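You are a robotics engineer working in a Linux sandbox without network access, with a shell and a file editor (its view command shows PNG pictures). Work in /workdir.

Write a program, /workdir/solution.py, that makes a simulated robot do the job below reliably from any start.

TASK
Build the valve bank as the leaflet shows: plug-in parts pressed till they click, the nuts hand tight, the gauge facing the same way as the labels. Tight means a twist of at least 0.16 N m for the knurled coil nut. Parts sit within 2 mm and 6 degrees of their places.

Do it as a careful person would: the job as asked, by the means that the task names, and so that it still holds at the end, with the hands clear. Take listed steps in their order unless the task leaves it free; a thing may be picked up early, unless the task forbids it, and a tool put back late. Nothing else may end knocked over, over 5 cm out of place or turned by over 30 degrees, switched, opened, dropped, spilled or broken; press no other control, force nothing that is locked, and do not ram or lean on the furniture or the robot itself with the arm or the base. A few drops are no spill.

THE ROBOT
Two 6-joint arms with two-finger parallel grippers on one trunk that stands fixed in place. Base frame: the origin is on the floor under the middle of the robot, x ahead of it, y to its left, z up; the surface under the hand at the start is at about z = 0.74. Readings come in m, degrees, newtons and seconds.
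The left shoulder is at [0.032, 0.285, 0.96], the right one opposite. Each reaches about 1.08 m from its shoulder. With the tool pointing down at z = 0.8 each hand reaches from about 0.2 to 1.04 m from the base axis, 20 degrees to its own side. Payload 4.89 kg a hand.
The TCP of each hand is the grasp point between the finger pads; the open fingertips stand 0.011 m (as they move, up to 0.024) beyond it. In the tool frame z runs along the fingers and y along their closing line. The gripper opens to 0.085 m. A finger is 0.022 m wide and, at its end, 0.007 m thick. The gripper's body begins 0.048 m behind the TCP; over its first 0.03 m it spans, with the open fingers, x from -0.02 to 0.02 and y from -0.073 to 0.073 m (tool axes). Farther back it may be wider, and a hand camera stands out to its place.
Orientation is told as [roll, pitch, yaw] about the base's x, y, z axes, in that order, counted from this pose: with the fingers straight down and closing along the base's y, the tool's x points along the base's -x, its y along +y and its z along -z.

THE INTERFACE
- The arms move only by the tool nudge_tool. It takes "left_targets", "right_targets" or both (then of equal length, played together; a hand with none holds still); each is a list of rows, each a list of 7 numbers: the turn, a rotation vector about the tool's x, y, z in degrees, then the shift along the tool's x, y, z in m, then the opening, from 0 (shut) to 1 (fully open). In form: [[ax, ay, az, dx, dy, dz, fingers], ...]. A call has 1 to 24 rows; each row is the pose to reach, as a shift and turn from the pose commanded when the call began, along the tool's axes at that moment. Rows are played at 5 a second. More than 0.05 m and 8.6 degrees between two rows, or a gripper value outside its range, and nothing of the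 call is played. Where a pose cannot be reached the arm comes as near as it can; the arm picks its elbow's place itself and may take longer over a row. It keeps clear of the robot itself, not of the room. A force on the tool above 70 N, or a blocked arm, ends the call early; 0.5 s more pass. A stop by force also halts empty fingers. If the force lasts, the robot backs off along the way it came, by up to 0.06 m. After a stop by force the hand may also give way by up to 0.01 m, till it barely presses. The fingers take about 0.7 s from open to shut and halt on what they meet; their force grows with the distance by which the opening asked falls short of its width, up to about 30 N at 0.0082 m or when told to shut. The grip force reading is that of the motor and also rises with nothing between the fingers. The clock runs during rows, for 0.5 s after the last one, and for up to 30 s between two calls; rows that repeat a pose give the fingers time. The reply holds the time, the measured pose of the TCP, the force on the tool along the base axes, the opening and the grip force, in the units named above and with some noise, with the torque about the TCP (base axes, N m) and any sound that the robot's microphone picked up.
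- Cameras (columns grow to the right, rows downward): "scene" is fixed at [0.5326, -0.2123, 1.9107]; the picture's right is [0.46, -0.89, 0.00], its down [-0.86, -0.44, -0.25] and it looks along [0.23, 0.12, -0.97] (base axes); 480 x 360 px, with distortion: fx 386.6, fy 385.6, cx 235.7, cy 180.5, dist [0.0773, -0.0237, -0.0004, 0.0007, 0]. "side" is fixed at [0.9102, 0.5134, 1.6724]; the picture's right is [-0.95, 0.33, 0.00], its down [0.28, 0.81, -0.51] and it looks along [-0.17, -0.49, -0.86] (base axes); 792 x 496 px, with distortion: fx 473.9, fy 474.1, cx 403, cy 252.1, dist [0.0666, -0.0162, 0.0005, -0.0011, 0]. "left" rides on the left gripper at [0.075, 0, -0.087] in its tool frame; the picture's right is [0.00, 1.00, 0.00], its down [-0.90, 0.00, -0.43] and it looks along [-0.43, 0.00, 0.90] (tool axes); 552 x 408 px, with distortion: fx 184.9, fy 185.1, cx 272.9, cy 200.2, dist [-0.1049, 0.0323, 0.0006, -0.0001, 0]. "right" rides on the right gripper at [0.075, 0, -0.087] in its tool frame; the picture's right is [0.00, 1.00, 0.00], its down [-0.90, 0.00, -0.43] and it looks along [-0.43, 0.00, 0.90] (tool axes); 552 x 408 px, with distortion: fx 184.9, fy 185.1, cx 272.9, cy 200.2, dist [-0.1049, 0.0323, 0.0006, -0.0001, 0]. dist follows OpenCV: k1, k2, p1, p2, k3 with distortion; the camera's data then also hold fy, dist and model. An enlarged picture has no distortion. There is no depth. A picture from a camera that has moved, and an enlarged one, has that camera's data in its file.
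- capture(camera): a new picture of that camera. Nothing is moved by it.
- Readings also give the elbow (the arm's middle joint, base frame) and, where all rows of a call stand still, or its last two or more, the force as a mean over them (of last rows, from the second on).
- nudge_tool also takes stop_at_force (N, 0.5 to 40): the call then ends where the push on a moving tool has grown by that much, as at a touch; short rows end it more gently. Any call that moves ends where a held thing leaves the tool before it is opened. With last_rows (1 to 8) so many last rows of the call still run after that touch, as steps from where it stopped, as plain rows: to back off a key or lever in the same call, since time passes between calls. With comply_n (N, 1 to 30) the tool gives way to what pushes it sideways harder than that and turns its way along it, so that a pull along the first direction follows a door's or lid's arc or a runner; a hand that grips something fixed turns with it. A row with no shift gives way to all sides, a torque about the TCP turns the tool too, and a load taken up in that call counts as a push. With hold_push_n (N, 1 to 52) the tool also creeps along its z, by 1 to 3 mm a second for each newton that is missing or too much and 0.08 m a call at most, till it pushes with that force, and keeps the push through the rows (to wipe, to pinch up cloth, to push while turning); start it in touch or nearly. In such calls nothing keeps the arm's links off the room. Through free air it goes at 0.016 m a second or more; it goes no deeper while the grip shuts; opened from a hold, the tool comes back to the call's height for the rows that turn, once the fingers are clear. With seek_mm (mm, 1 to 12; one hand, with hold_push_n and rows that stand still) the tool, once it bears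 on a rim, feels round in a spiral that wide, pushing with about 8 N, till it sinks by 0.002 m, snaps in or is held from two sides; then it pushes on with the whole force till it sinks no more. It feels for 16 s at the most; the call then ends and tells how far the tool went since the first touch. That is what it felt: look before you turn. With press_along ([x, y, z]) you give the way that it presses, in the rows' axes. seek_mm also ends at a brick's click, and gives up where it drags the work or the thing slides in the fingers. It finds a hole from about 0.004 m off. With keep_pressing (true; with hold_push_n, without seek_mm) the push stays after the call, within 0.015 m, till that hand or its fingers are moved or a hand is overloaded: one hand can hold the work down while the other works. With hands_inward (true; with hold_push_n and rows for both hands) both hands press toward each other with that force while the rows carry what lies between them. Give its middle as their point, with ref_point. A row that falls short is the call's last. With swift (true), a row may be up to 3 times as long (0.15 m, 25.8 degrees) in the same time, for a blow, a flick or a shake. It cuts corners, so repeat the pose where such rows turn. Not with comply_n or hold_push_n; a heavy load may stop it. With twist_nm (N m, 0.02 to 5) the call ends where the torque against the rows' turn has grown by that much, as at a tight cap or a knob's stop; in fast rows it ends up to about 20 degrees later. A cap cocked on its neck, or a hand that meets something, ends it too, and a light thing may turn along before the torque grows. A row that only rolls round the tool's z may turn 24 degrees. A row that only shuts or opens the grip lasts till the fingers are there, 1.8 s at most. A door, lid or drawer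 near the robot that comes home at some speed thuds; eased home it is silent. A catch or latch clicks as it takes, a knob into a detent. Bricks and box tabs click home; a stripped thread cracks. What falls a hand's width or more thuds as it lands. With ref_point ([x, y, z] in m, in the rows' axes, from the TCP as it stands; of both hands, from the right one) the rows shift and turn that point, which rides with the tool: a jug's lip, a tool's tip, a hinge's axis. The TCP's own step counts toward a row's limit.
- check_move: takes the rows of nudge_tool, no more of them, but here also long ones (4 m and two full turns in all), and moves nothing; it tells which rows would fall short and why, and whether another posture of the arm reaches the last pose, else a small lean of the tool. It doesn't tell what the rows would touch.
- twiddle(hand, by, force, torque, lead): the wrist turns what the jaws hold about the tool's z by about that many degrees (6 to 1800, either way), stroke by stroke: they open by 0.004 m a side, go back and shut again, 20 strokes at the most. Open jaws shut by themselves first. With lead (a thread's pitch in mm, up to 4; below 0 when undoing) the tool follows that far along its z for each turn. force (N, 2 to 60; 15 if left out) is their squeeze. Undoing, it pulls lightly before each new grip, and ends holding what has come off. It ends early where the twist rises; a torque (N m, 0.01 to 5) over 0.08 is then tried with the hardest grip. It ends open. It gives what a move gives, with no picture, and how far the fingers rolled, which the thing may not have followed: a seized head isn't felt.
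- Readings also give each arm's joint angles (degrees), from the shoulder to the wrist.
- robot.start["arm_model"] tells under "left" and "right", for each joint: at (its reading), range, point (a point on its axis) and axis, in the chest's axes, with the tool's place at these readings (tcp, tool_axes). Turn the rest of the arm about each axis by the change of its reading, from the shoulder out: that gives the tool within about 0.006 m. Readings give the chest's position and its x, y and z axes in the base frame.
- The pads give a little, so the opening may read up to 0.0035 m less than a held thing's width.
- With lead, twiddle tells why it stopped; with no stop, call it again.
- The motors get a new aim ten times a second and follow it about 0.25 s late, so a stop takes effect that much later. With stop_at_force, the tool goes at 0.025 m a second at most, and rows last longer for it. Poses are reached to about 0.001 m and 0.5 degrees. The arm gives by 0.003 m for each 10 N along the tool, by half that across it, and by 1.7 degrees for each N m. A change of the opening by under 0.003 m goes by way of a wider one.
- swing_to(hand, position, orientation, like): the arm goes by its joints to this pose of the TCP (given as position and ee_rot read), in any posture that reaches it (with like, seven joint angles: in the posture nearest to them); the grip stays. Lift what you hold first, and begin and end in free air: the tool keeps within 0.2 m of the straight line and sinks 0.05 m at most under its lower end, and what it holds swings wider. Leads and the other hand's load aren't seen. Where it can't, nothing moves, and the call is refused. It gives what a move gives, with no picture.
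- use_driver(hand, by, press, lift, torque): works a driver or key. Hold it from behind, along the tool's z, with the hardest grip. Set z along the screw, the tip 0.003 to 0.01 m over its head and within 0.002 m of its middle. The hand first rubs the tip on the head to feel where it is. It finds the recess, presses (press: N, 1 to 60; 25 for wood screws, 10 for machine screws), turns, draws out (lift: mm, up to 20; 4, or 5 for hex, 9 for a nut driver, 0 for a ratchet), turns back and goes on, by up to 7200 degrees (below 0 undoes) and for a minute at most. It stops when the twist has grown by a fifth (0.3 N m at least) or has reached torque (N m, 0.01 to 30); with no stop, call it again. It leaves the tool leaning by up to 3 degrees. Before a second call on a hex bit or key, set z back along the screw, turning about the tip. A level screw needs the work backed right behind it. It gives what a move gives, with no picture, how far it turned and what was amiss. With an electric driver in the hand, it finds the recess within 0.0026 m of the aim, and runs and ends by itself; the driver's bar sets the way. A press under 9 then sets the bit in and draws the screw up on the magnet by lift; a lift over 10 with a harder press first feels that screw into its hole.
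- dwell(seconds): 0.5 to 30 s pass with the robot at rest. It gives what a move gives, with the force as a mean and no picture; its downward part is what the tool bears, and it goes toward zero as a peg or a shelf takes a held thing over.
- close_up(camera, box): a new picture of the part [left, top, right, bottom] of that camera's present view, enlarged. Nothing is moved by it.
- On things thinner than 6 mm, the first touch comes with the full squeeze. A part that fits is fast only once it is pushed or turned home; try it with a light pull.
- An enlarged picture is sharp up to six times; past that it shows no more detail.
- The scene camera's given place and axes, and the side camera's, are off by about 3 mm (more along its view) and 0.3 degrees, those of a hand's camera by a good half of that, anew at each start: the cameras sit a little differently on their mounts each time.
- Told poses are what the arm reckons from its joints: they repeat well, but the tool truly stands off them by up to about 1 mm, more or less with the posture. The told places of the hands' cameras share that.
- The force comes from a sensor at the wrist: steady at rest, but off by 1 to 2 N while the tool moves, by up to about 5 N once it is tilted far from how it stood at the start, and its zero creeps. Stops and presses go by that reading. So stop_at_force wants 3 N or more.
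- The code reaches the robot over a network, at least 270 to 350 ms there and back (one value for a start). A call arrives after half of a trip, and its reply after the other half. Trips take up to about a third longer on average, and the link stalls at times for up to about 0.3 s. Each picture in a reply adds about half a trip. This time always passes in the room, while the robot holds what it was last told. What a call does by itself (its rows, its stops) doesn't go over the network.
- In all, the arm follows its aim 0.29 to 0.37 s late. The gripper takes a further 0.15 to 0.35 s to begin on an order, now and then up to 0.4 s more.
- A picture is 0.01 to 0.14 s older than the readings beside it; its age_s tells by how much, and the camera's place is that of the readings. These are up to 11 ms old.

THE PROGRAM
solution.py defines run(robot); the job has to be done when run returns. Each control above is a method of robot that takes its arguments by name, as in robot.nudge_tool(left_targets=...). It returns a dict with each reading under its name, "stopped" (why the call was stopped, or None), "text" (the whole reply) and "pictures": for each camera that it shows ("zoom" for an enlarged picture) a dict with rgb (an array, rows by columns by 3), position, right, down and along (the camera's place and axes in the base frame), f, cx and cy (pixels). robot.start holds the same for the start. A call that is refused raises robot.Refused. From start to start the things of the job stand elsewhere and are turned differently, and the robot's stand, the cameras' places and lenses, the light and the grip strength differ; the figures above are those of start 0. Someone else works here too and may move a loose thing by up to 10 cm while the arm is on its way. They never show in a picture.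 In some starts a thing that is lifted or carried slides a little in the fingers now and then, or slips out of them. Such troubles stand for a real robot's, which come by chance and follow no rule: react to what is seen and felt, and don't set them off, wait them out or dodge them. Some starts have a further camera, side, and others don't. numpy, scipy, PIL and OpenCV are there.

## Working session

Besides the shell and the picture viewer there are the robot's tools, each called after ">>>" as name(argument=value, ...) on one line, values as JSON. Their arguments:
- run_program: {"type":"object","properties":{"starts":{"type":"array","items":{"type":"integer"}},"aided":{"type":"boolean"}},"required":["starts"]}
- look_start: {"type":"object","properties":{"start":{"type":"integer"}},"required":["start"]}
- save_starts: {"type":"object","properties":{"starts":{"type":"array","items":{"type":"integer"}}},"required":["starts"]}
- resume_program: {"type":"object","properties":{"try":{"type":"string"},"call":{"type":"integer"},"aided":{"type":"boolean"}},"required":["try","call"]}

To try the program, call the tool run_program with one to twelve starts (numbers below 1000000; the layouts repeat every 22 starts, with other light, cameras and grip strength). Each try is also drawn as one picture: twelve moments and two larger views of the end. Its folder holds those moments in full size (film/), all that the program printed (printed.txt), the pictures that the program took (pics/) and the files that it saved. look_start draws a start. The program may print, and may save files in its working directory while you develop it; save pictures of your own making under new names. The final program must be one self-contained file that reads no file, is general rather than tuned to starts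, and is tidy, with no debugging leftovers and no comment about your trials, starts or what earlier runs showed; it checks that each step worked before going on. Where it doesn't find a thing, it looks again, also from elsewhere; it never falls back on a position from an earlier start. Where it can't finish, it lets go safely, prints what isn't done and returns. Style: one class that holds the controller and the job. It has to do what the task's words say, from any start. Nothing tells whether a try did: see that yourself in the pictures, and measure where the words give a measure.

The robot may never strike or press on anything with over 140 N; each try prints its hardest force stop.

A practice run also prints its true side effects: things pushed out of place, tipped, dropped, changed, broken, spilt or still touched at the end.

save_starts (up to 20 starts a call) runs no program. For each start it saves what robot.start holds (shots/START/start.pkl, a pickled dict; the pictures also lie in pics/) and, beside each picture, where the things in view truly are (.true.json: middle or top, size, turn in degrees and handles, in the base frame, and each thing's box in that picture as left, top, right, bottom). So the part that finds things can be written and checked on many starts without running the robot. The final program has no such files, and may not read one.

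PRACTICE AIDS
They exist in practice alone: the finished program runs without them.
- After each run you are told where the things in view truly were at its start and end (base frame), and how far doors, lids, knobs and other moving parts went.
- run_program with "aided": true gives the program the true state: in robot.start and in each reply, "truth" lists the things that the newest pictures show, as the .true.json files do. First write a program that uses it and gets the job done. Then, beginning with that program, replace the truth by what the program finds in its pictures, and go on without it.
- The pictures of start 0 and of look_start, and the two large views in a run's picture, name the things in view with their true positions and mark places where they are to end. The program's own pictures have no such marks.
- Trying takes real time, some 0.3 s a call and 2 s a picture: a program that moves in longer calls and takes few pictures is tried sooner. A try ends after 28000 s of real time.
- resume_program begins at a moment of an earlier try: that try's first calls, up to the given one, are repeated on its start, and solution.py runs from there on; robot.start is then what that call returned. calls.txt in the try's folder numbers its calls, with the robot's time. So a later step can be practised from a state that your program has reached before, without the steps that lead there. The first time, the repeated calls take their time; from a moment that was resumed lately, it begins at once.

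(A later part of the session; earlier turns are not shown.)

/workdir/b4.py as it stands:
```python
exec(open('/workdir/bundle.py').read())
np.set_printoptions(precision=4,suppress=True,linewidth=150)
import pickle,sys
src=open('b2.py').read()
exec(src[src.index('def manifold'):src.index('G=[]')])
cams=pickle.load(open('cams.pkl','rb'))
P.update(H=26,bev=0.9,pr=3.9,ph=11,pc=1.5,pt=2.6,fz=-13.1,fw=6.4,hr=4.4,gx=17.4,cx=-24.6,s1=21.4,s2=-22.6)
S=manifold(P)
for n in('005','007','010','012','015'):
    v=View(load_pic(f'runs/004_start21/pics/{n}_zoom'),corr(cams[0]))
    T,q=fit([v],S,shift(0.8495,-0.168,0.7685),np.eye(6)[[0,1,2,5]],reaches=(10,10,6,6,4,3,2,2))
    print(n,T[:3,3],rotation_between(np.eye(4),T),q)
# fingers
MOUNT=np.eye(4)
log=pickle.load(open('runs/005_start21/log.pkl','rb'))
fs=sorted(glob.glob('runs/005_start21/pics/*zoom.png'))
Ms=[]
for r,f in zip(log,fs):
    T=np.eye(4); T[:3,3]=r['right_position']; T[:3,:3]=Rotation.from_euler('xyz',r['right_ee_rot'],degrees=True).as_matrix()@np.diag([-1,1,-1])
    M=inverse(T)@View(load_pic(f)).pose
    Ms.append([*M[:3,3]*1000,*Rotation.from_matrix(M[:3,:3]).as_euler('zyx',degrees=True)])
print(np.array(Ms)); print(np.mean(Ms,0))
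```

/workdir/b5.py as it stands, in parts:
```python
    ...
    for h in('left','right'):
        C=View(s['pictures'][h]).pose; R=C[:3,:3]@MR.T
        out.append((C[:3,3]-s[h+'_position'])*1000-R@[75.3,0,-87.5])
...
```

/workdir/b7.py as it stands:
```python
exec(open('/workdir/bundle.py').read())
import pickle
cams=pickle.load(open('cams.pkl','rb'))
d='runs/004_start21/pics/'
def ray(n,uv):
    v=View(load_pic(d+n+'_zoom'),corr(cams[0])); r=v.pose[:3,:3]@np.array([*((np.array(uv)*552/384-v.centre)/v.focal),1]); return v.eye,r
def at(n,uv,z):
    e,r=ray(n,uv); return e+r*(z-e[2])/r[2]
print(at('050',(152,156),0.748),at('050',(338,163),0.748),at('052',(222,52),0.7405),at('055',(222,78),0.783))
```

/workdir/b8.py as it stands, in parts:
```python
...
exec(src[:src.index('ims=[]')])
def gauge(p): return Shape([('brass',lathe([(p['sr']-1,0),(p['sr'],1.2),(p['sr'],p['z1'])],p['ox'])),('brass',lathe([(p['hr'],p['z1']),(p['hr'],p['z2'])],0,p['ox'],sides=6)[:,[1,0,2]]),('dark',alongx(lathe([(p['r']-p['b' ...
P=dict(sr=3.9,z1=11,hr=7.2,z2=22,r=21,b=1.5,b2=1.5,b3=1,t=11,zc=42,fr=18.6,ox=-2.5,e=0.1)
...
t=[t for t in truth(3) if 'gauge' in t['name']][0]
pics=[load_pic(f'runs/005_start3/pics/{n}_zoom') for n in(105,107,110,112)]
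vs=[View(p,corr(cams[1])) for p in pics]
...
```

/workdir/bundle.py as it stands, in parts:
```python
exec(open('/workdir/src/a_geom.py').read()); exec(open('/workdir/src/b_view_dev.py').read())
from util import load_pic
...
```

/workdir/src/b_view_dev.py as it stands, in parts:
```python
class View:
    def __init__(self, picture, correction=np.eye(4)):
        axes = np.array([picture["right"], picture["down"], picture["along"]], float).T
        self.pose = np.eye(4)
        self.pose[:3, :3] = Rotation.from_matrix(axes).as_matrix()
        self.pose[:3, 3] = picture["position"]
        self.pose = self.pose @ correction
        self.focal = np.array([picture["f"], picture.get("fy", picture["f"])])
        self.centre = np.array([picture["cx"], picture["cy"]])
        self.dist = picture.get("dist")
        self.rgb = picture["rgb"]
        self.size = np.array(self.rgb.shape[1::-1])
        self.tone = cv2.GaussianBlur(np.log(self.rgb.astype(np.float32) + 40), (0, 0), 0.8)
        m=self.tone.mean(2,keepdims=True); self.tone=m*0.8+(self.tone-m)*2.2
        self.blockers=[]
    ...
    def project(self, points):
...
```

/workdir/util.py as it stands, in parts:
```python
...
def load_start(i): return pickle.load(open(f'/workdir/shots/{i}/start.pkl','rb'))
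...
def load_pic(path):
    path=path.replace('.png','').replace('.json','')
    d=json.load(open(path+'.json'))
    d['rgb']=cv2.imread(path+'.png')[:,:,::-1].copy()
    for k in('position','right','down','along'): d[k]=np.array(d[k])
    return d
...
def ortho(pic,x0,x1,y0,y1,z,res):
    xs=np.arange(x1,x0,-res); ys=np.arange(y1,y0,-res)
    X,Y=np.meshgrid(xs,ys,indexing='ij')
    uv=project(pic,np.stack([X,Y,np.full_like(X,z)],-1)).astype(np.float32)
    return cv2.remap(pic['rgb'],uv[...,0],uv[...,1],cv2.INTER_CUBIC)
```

View /workdir/v.png

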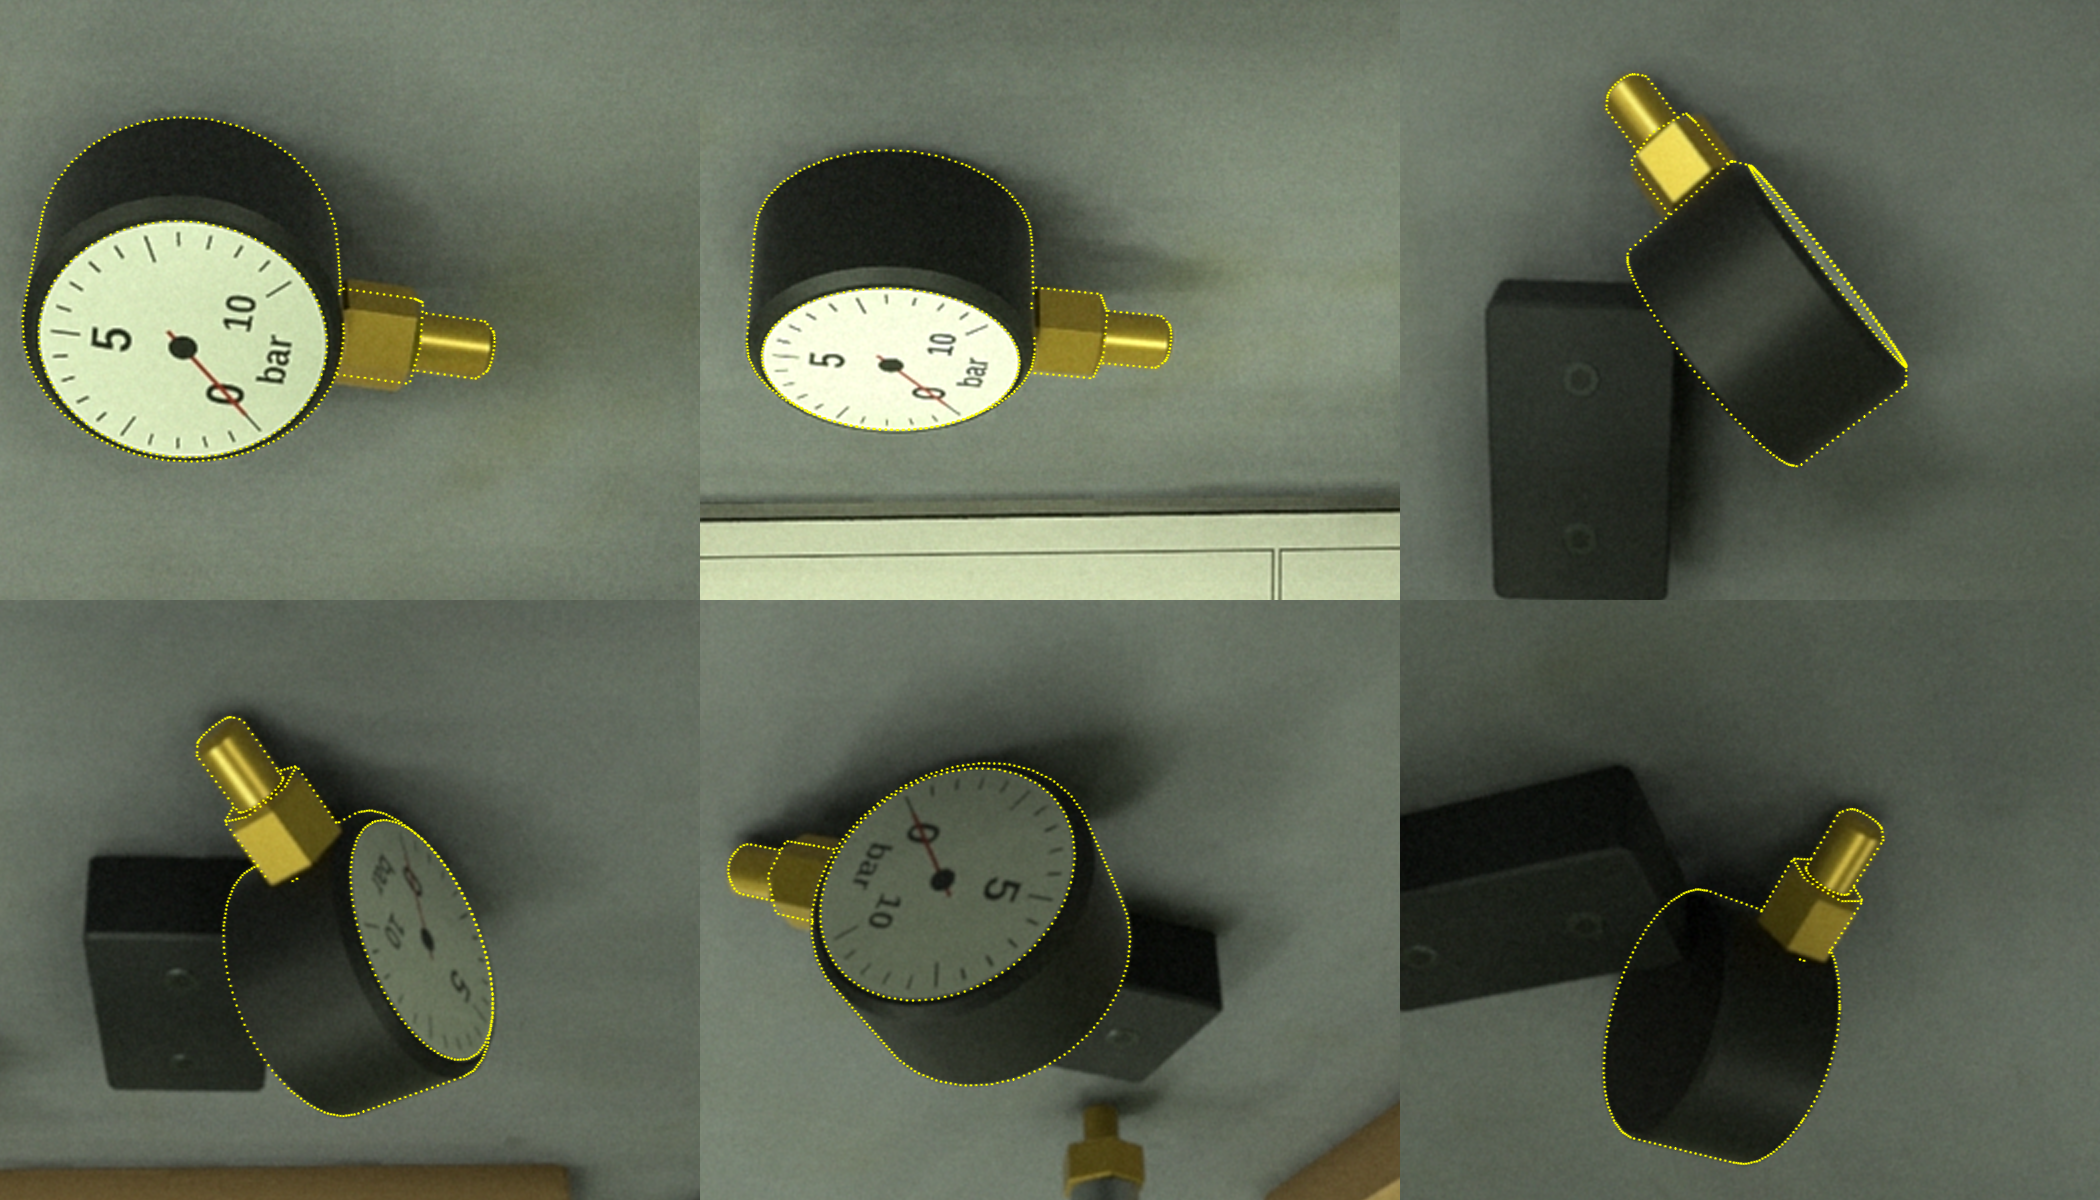

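```bash
cd /workdir && sed -i "s/0,p\['ox'\],sides=6)\[:,\[1,0,2\]\]/p['ox'],0,sides=6)/" b8.py; python3 b8.py | head -7; python3 - <<'E'
from util import *
import cv2
ims=[]
for i in range(22):
    s=load_start(i)
    o=ortho(s['pictures']['scene'],0.5,1.3,-0.9,0.6,0.74,0.003)
    o=np.ascontiguousarray(o[:,:,::-1]); cv2.putText(o,str(i),(5,20),0,0.7,(0,255,255),2); ims.append(o)
ims+= [ims[0]*0]*2
cv2.imwrite('v2.png',np.vstack([np.hstack(ims[i:i+4]) for i in range(0,24,4)]))
E
```

```text
[ 0.6907 -0.4203  0.7429] [ 0.714  -0.3897  0.7613]
{'n': 1516, 'inl': 0.7276166084473443, 'rms': 0.682393558806363, 'cover': 0.9215039577836411}
{'n': 1191, 'inl': 0.3908225127759804, 'rms': 1.1242244451821044, 'cover': 0.3879093198992443}
{'sr': 3.9, 'z1': 11.0, 'hr': 7.2, 'z2': 22.0, 'r': 21.0, 'b': 1.5, 'b2': 1.5, 'b3': 1.0, 't': 11.0, 'zc': 42.0, 'fr': 18.6, 'ox': -2.5, 'e': 0.1}
{'sr': 3.9, 'z1': 11.65, 'hr': 7.03, 'z2': 22.0, 'r': 20.85, 'b': 1.84, 'b2': 1.5, 'b3': 0.63, 't': 10.86, 'zc': 41.83, 'fr': 18.62, 'ox': -2.77, 'e': 0.21}
[[-0.0047  0.9872 -0.1593  0.9774]
 [ 0.0001 -0.1593 -0.9872 -0.1995]
```

View /workdir/v2.png

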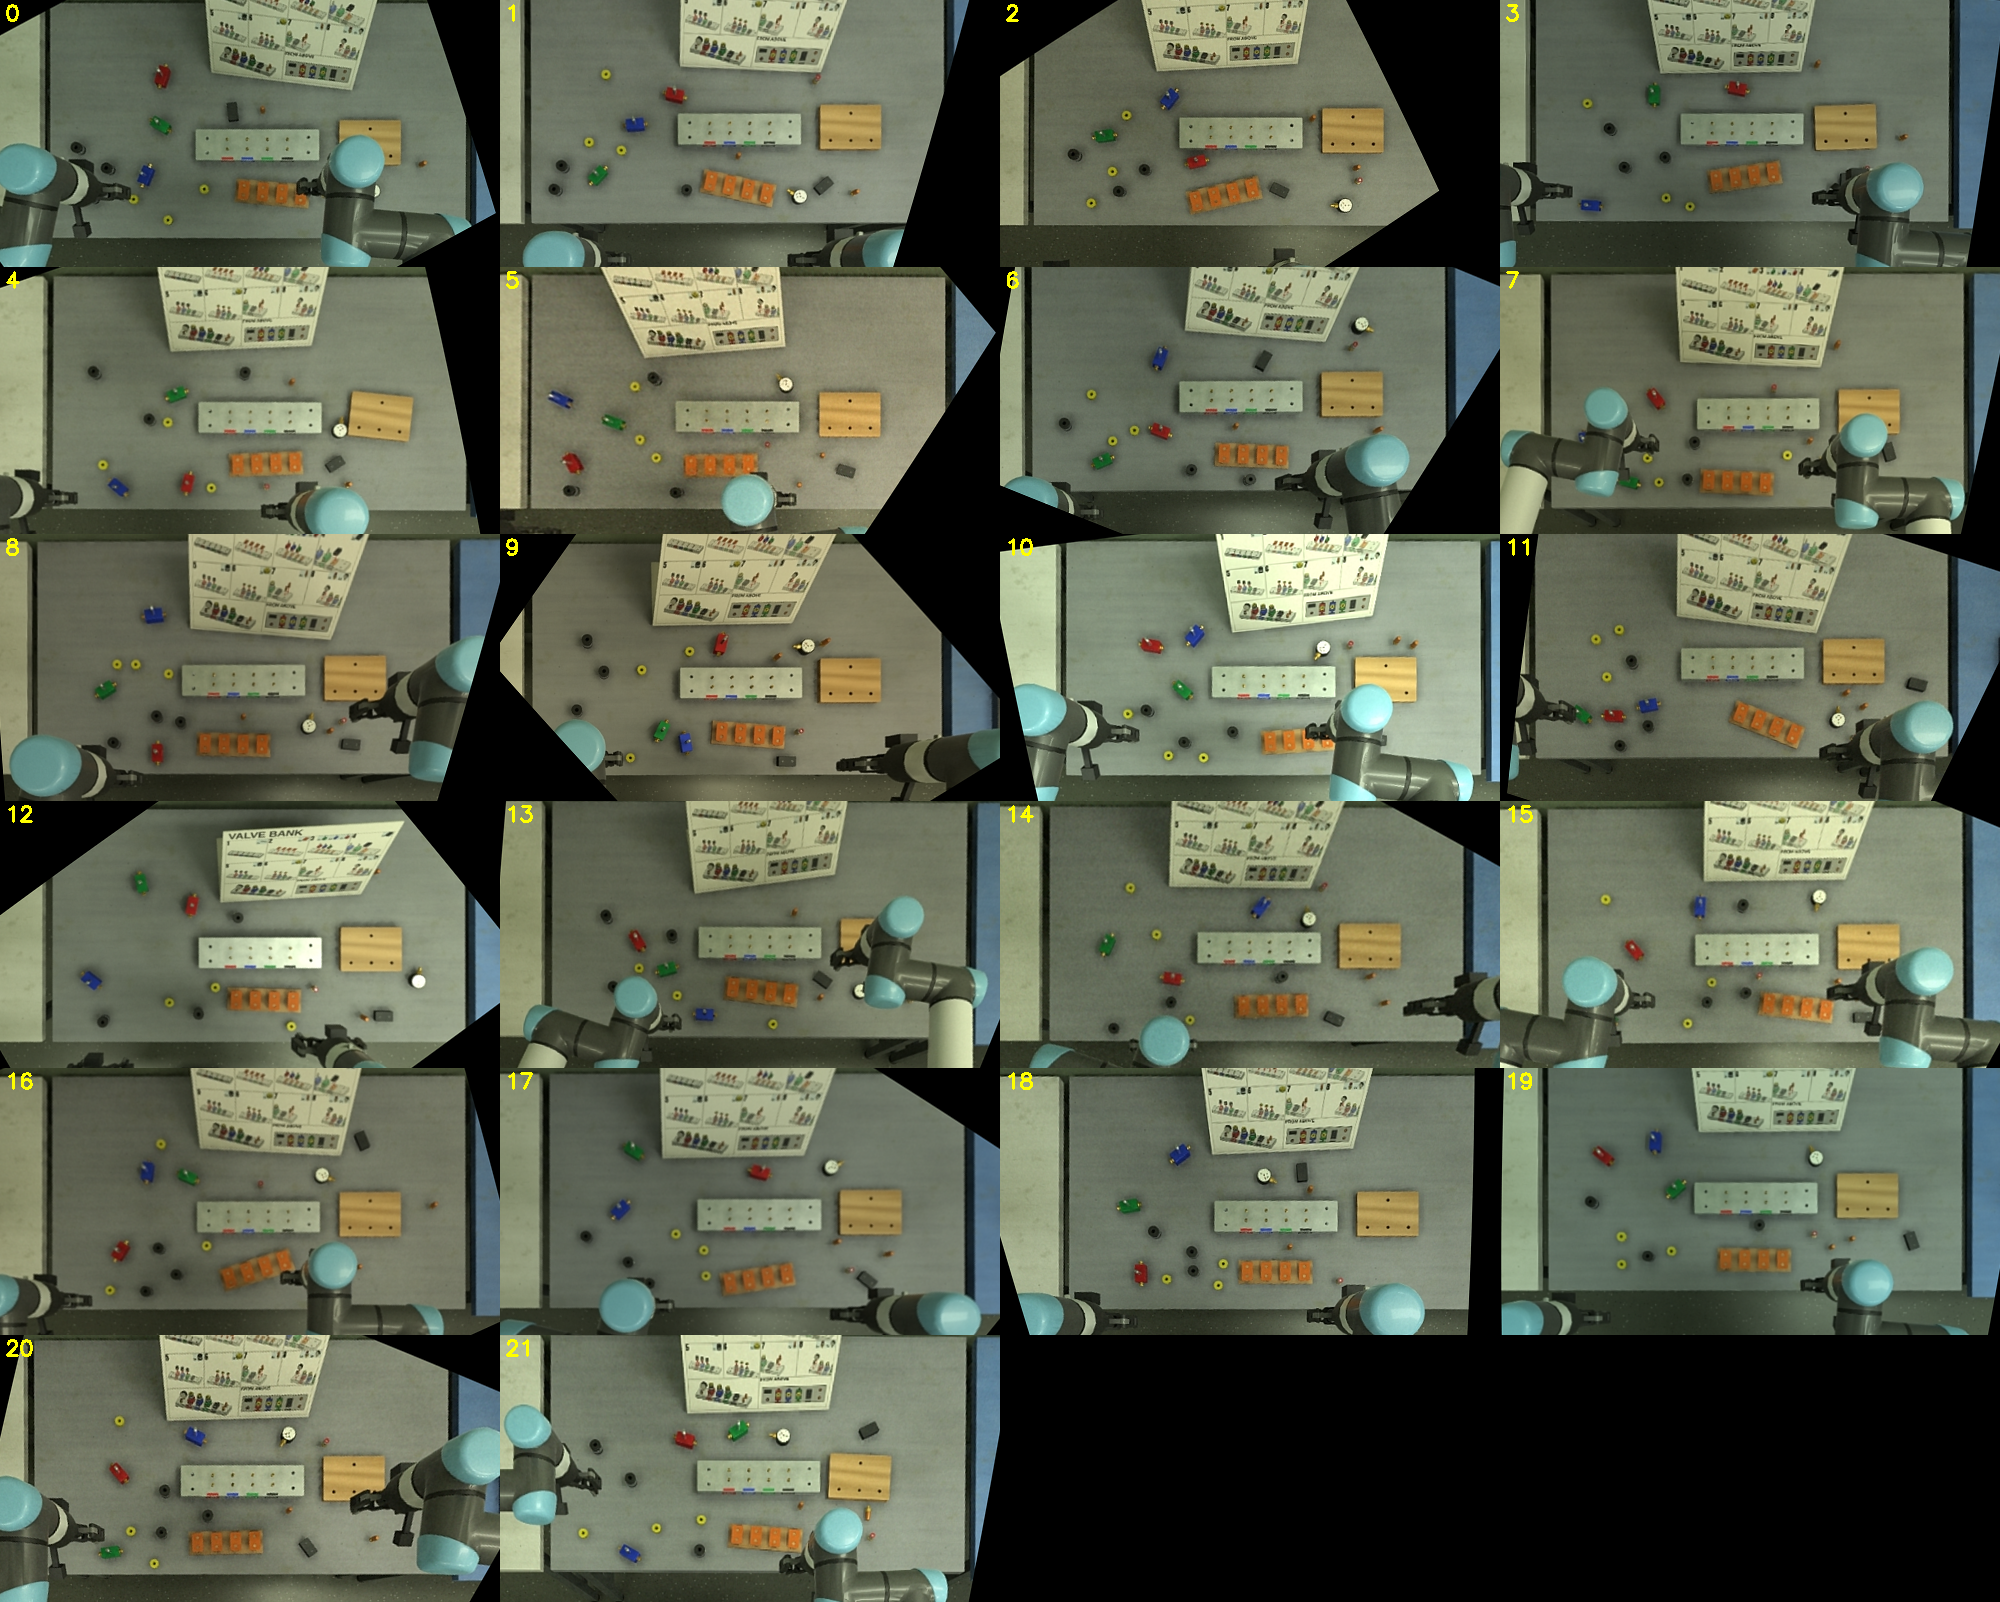

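```bash
cd /workdir && mkdir -p old && mv b1.py b4.py b5.py b7.py fitman.py m_*.png montage.py old/ && cp src/a_geom.py old/ && cp src/b_view_dev.py old/ && sed -i 's#/workdir/src/#/workdir/old/#g' bundle.py && rm src/b_view_dev.py && python3 - <<'E'
from util import *
import cv2
for i in (0,5,12,13):
    s=load_start(i); p=s['pictures'].get('side'); print(i,list(s['pictures']), p and p['position'])
a=cv2.imread('runs/005_start3/pics/093_zoom.png');b=cv2.imread('runs/005_start3/pics/096_zoom.png');c=cv2.imread('runs/005_start3/pics/098_zoom.png');d=cv2.imread('runs/005_start3/pics/101_zoom.png')
# orthographic views of the right gripper in its own mid planes, 4 px per mm
from scipy.spatial.transform import Rotation as R
out=[]
for n,ax in(('093',0),('096',1),('098',1),('101',1)):
    p=load_pic(f'runs/005_start3/pics/{n}_zoom')
    T=(np.diag([-1,1,-1]) if ax==0 else R.from_euler('z',90,degrees=True).as_matrix()@np.diag([-1,1,-1]))
    u,w=np.meshgrid(np.arange(-110,110,0.4),np.arange(-200,40,0.4))
    P=np.array([0.75,-0.05,0.9])+(u[...,None]*T[:,ax]+w[...,None]*T[:,2])/1000
    uv=project(p,P).astype(np.float32); im=cv2.remap(p['rgb'][:,:,::-1].copy(),uv[...,0],uv[...,1],cv2.INTER_CUBIC)
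    im=(255*(im/255.)**0.5).astype(np.uint8)
    for k in range(-100,101,20): cv2.line(im,(int((k+110)/.4),0),(int((k+110)/.4),600),(0,0,255),1); cv2.putText(im,str(k),(int((k+110)/.4),12),0,0.4,(0,255,255),1)
    for k in range(-200,41,20): cv2.line(im,(0,int((k+200)/.4)),(550,int((k+200)/.4)),(0,0,255),1); cv2.putText(im,str(k),(0,int((k+200)/.4)),0,0.4,(0,255,255),1)
    out.append(im)
cv2.imwrite('v.png',np.hstack(out))
E
```

```text
0 ['scene', 'right', 'left', 'side'] [0.9102 0.5134 1.6724]
5 ['scene', 'right', 'left', 'side'] [0.4636 0.5445 1.6374]
12 ['scene', 'right', 'left', 'side'] [0.0616 0.8112 2.2256]
13 ['scene', 'right', 'left', 'side'] [ 1.1185 -0.6871  1.6653]
```

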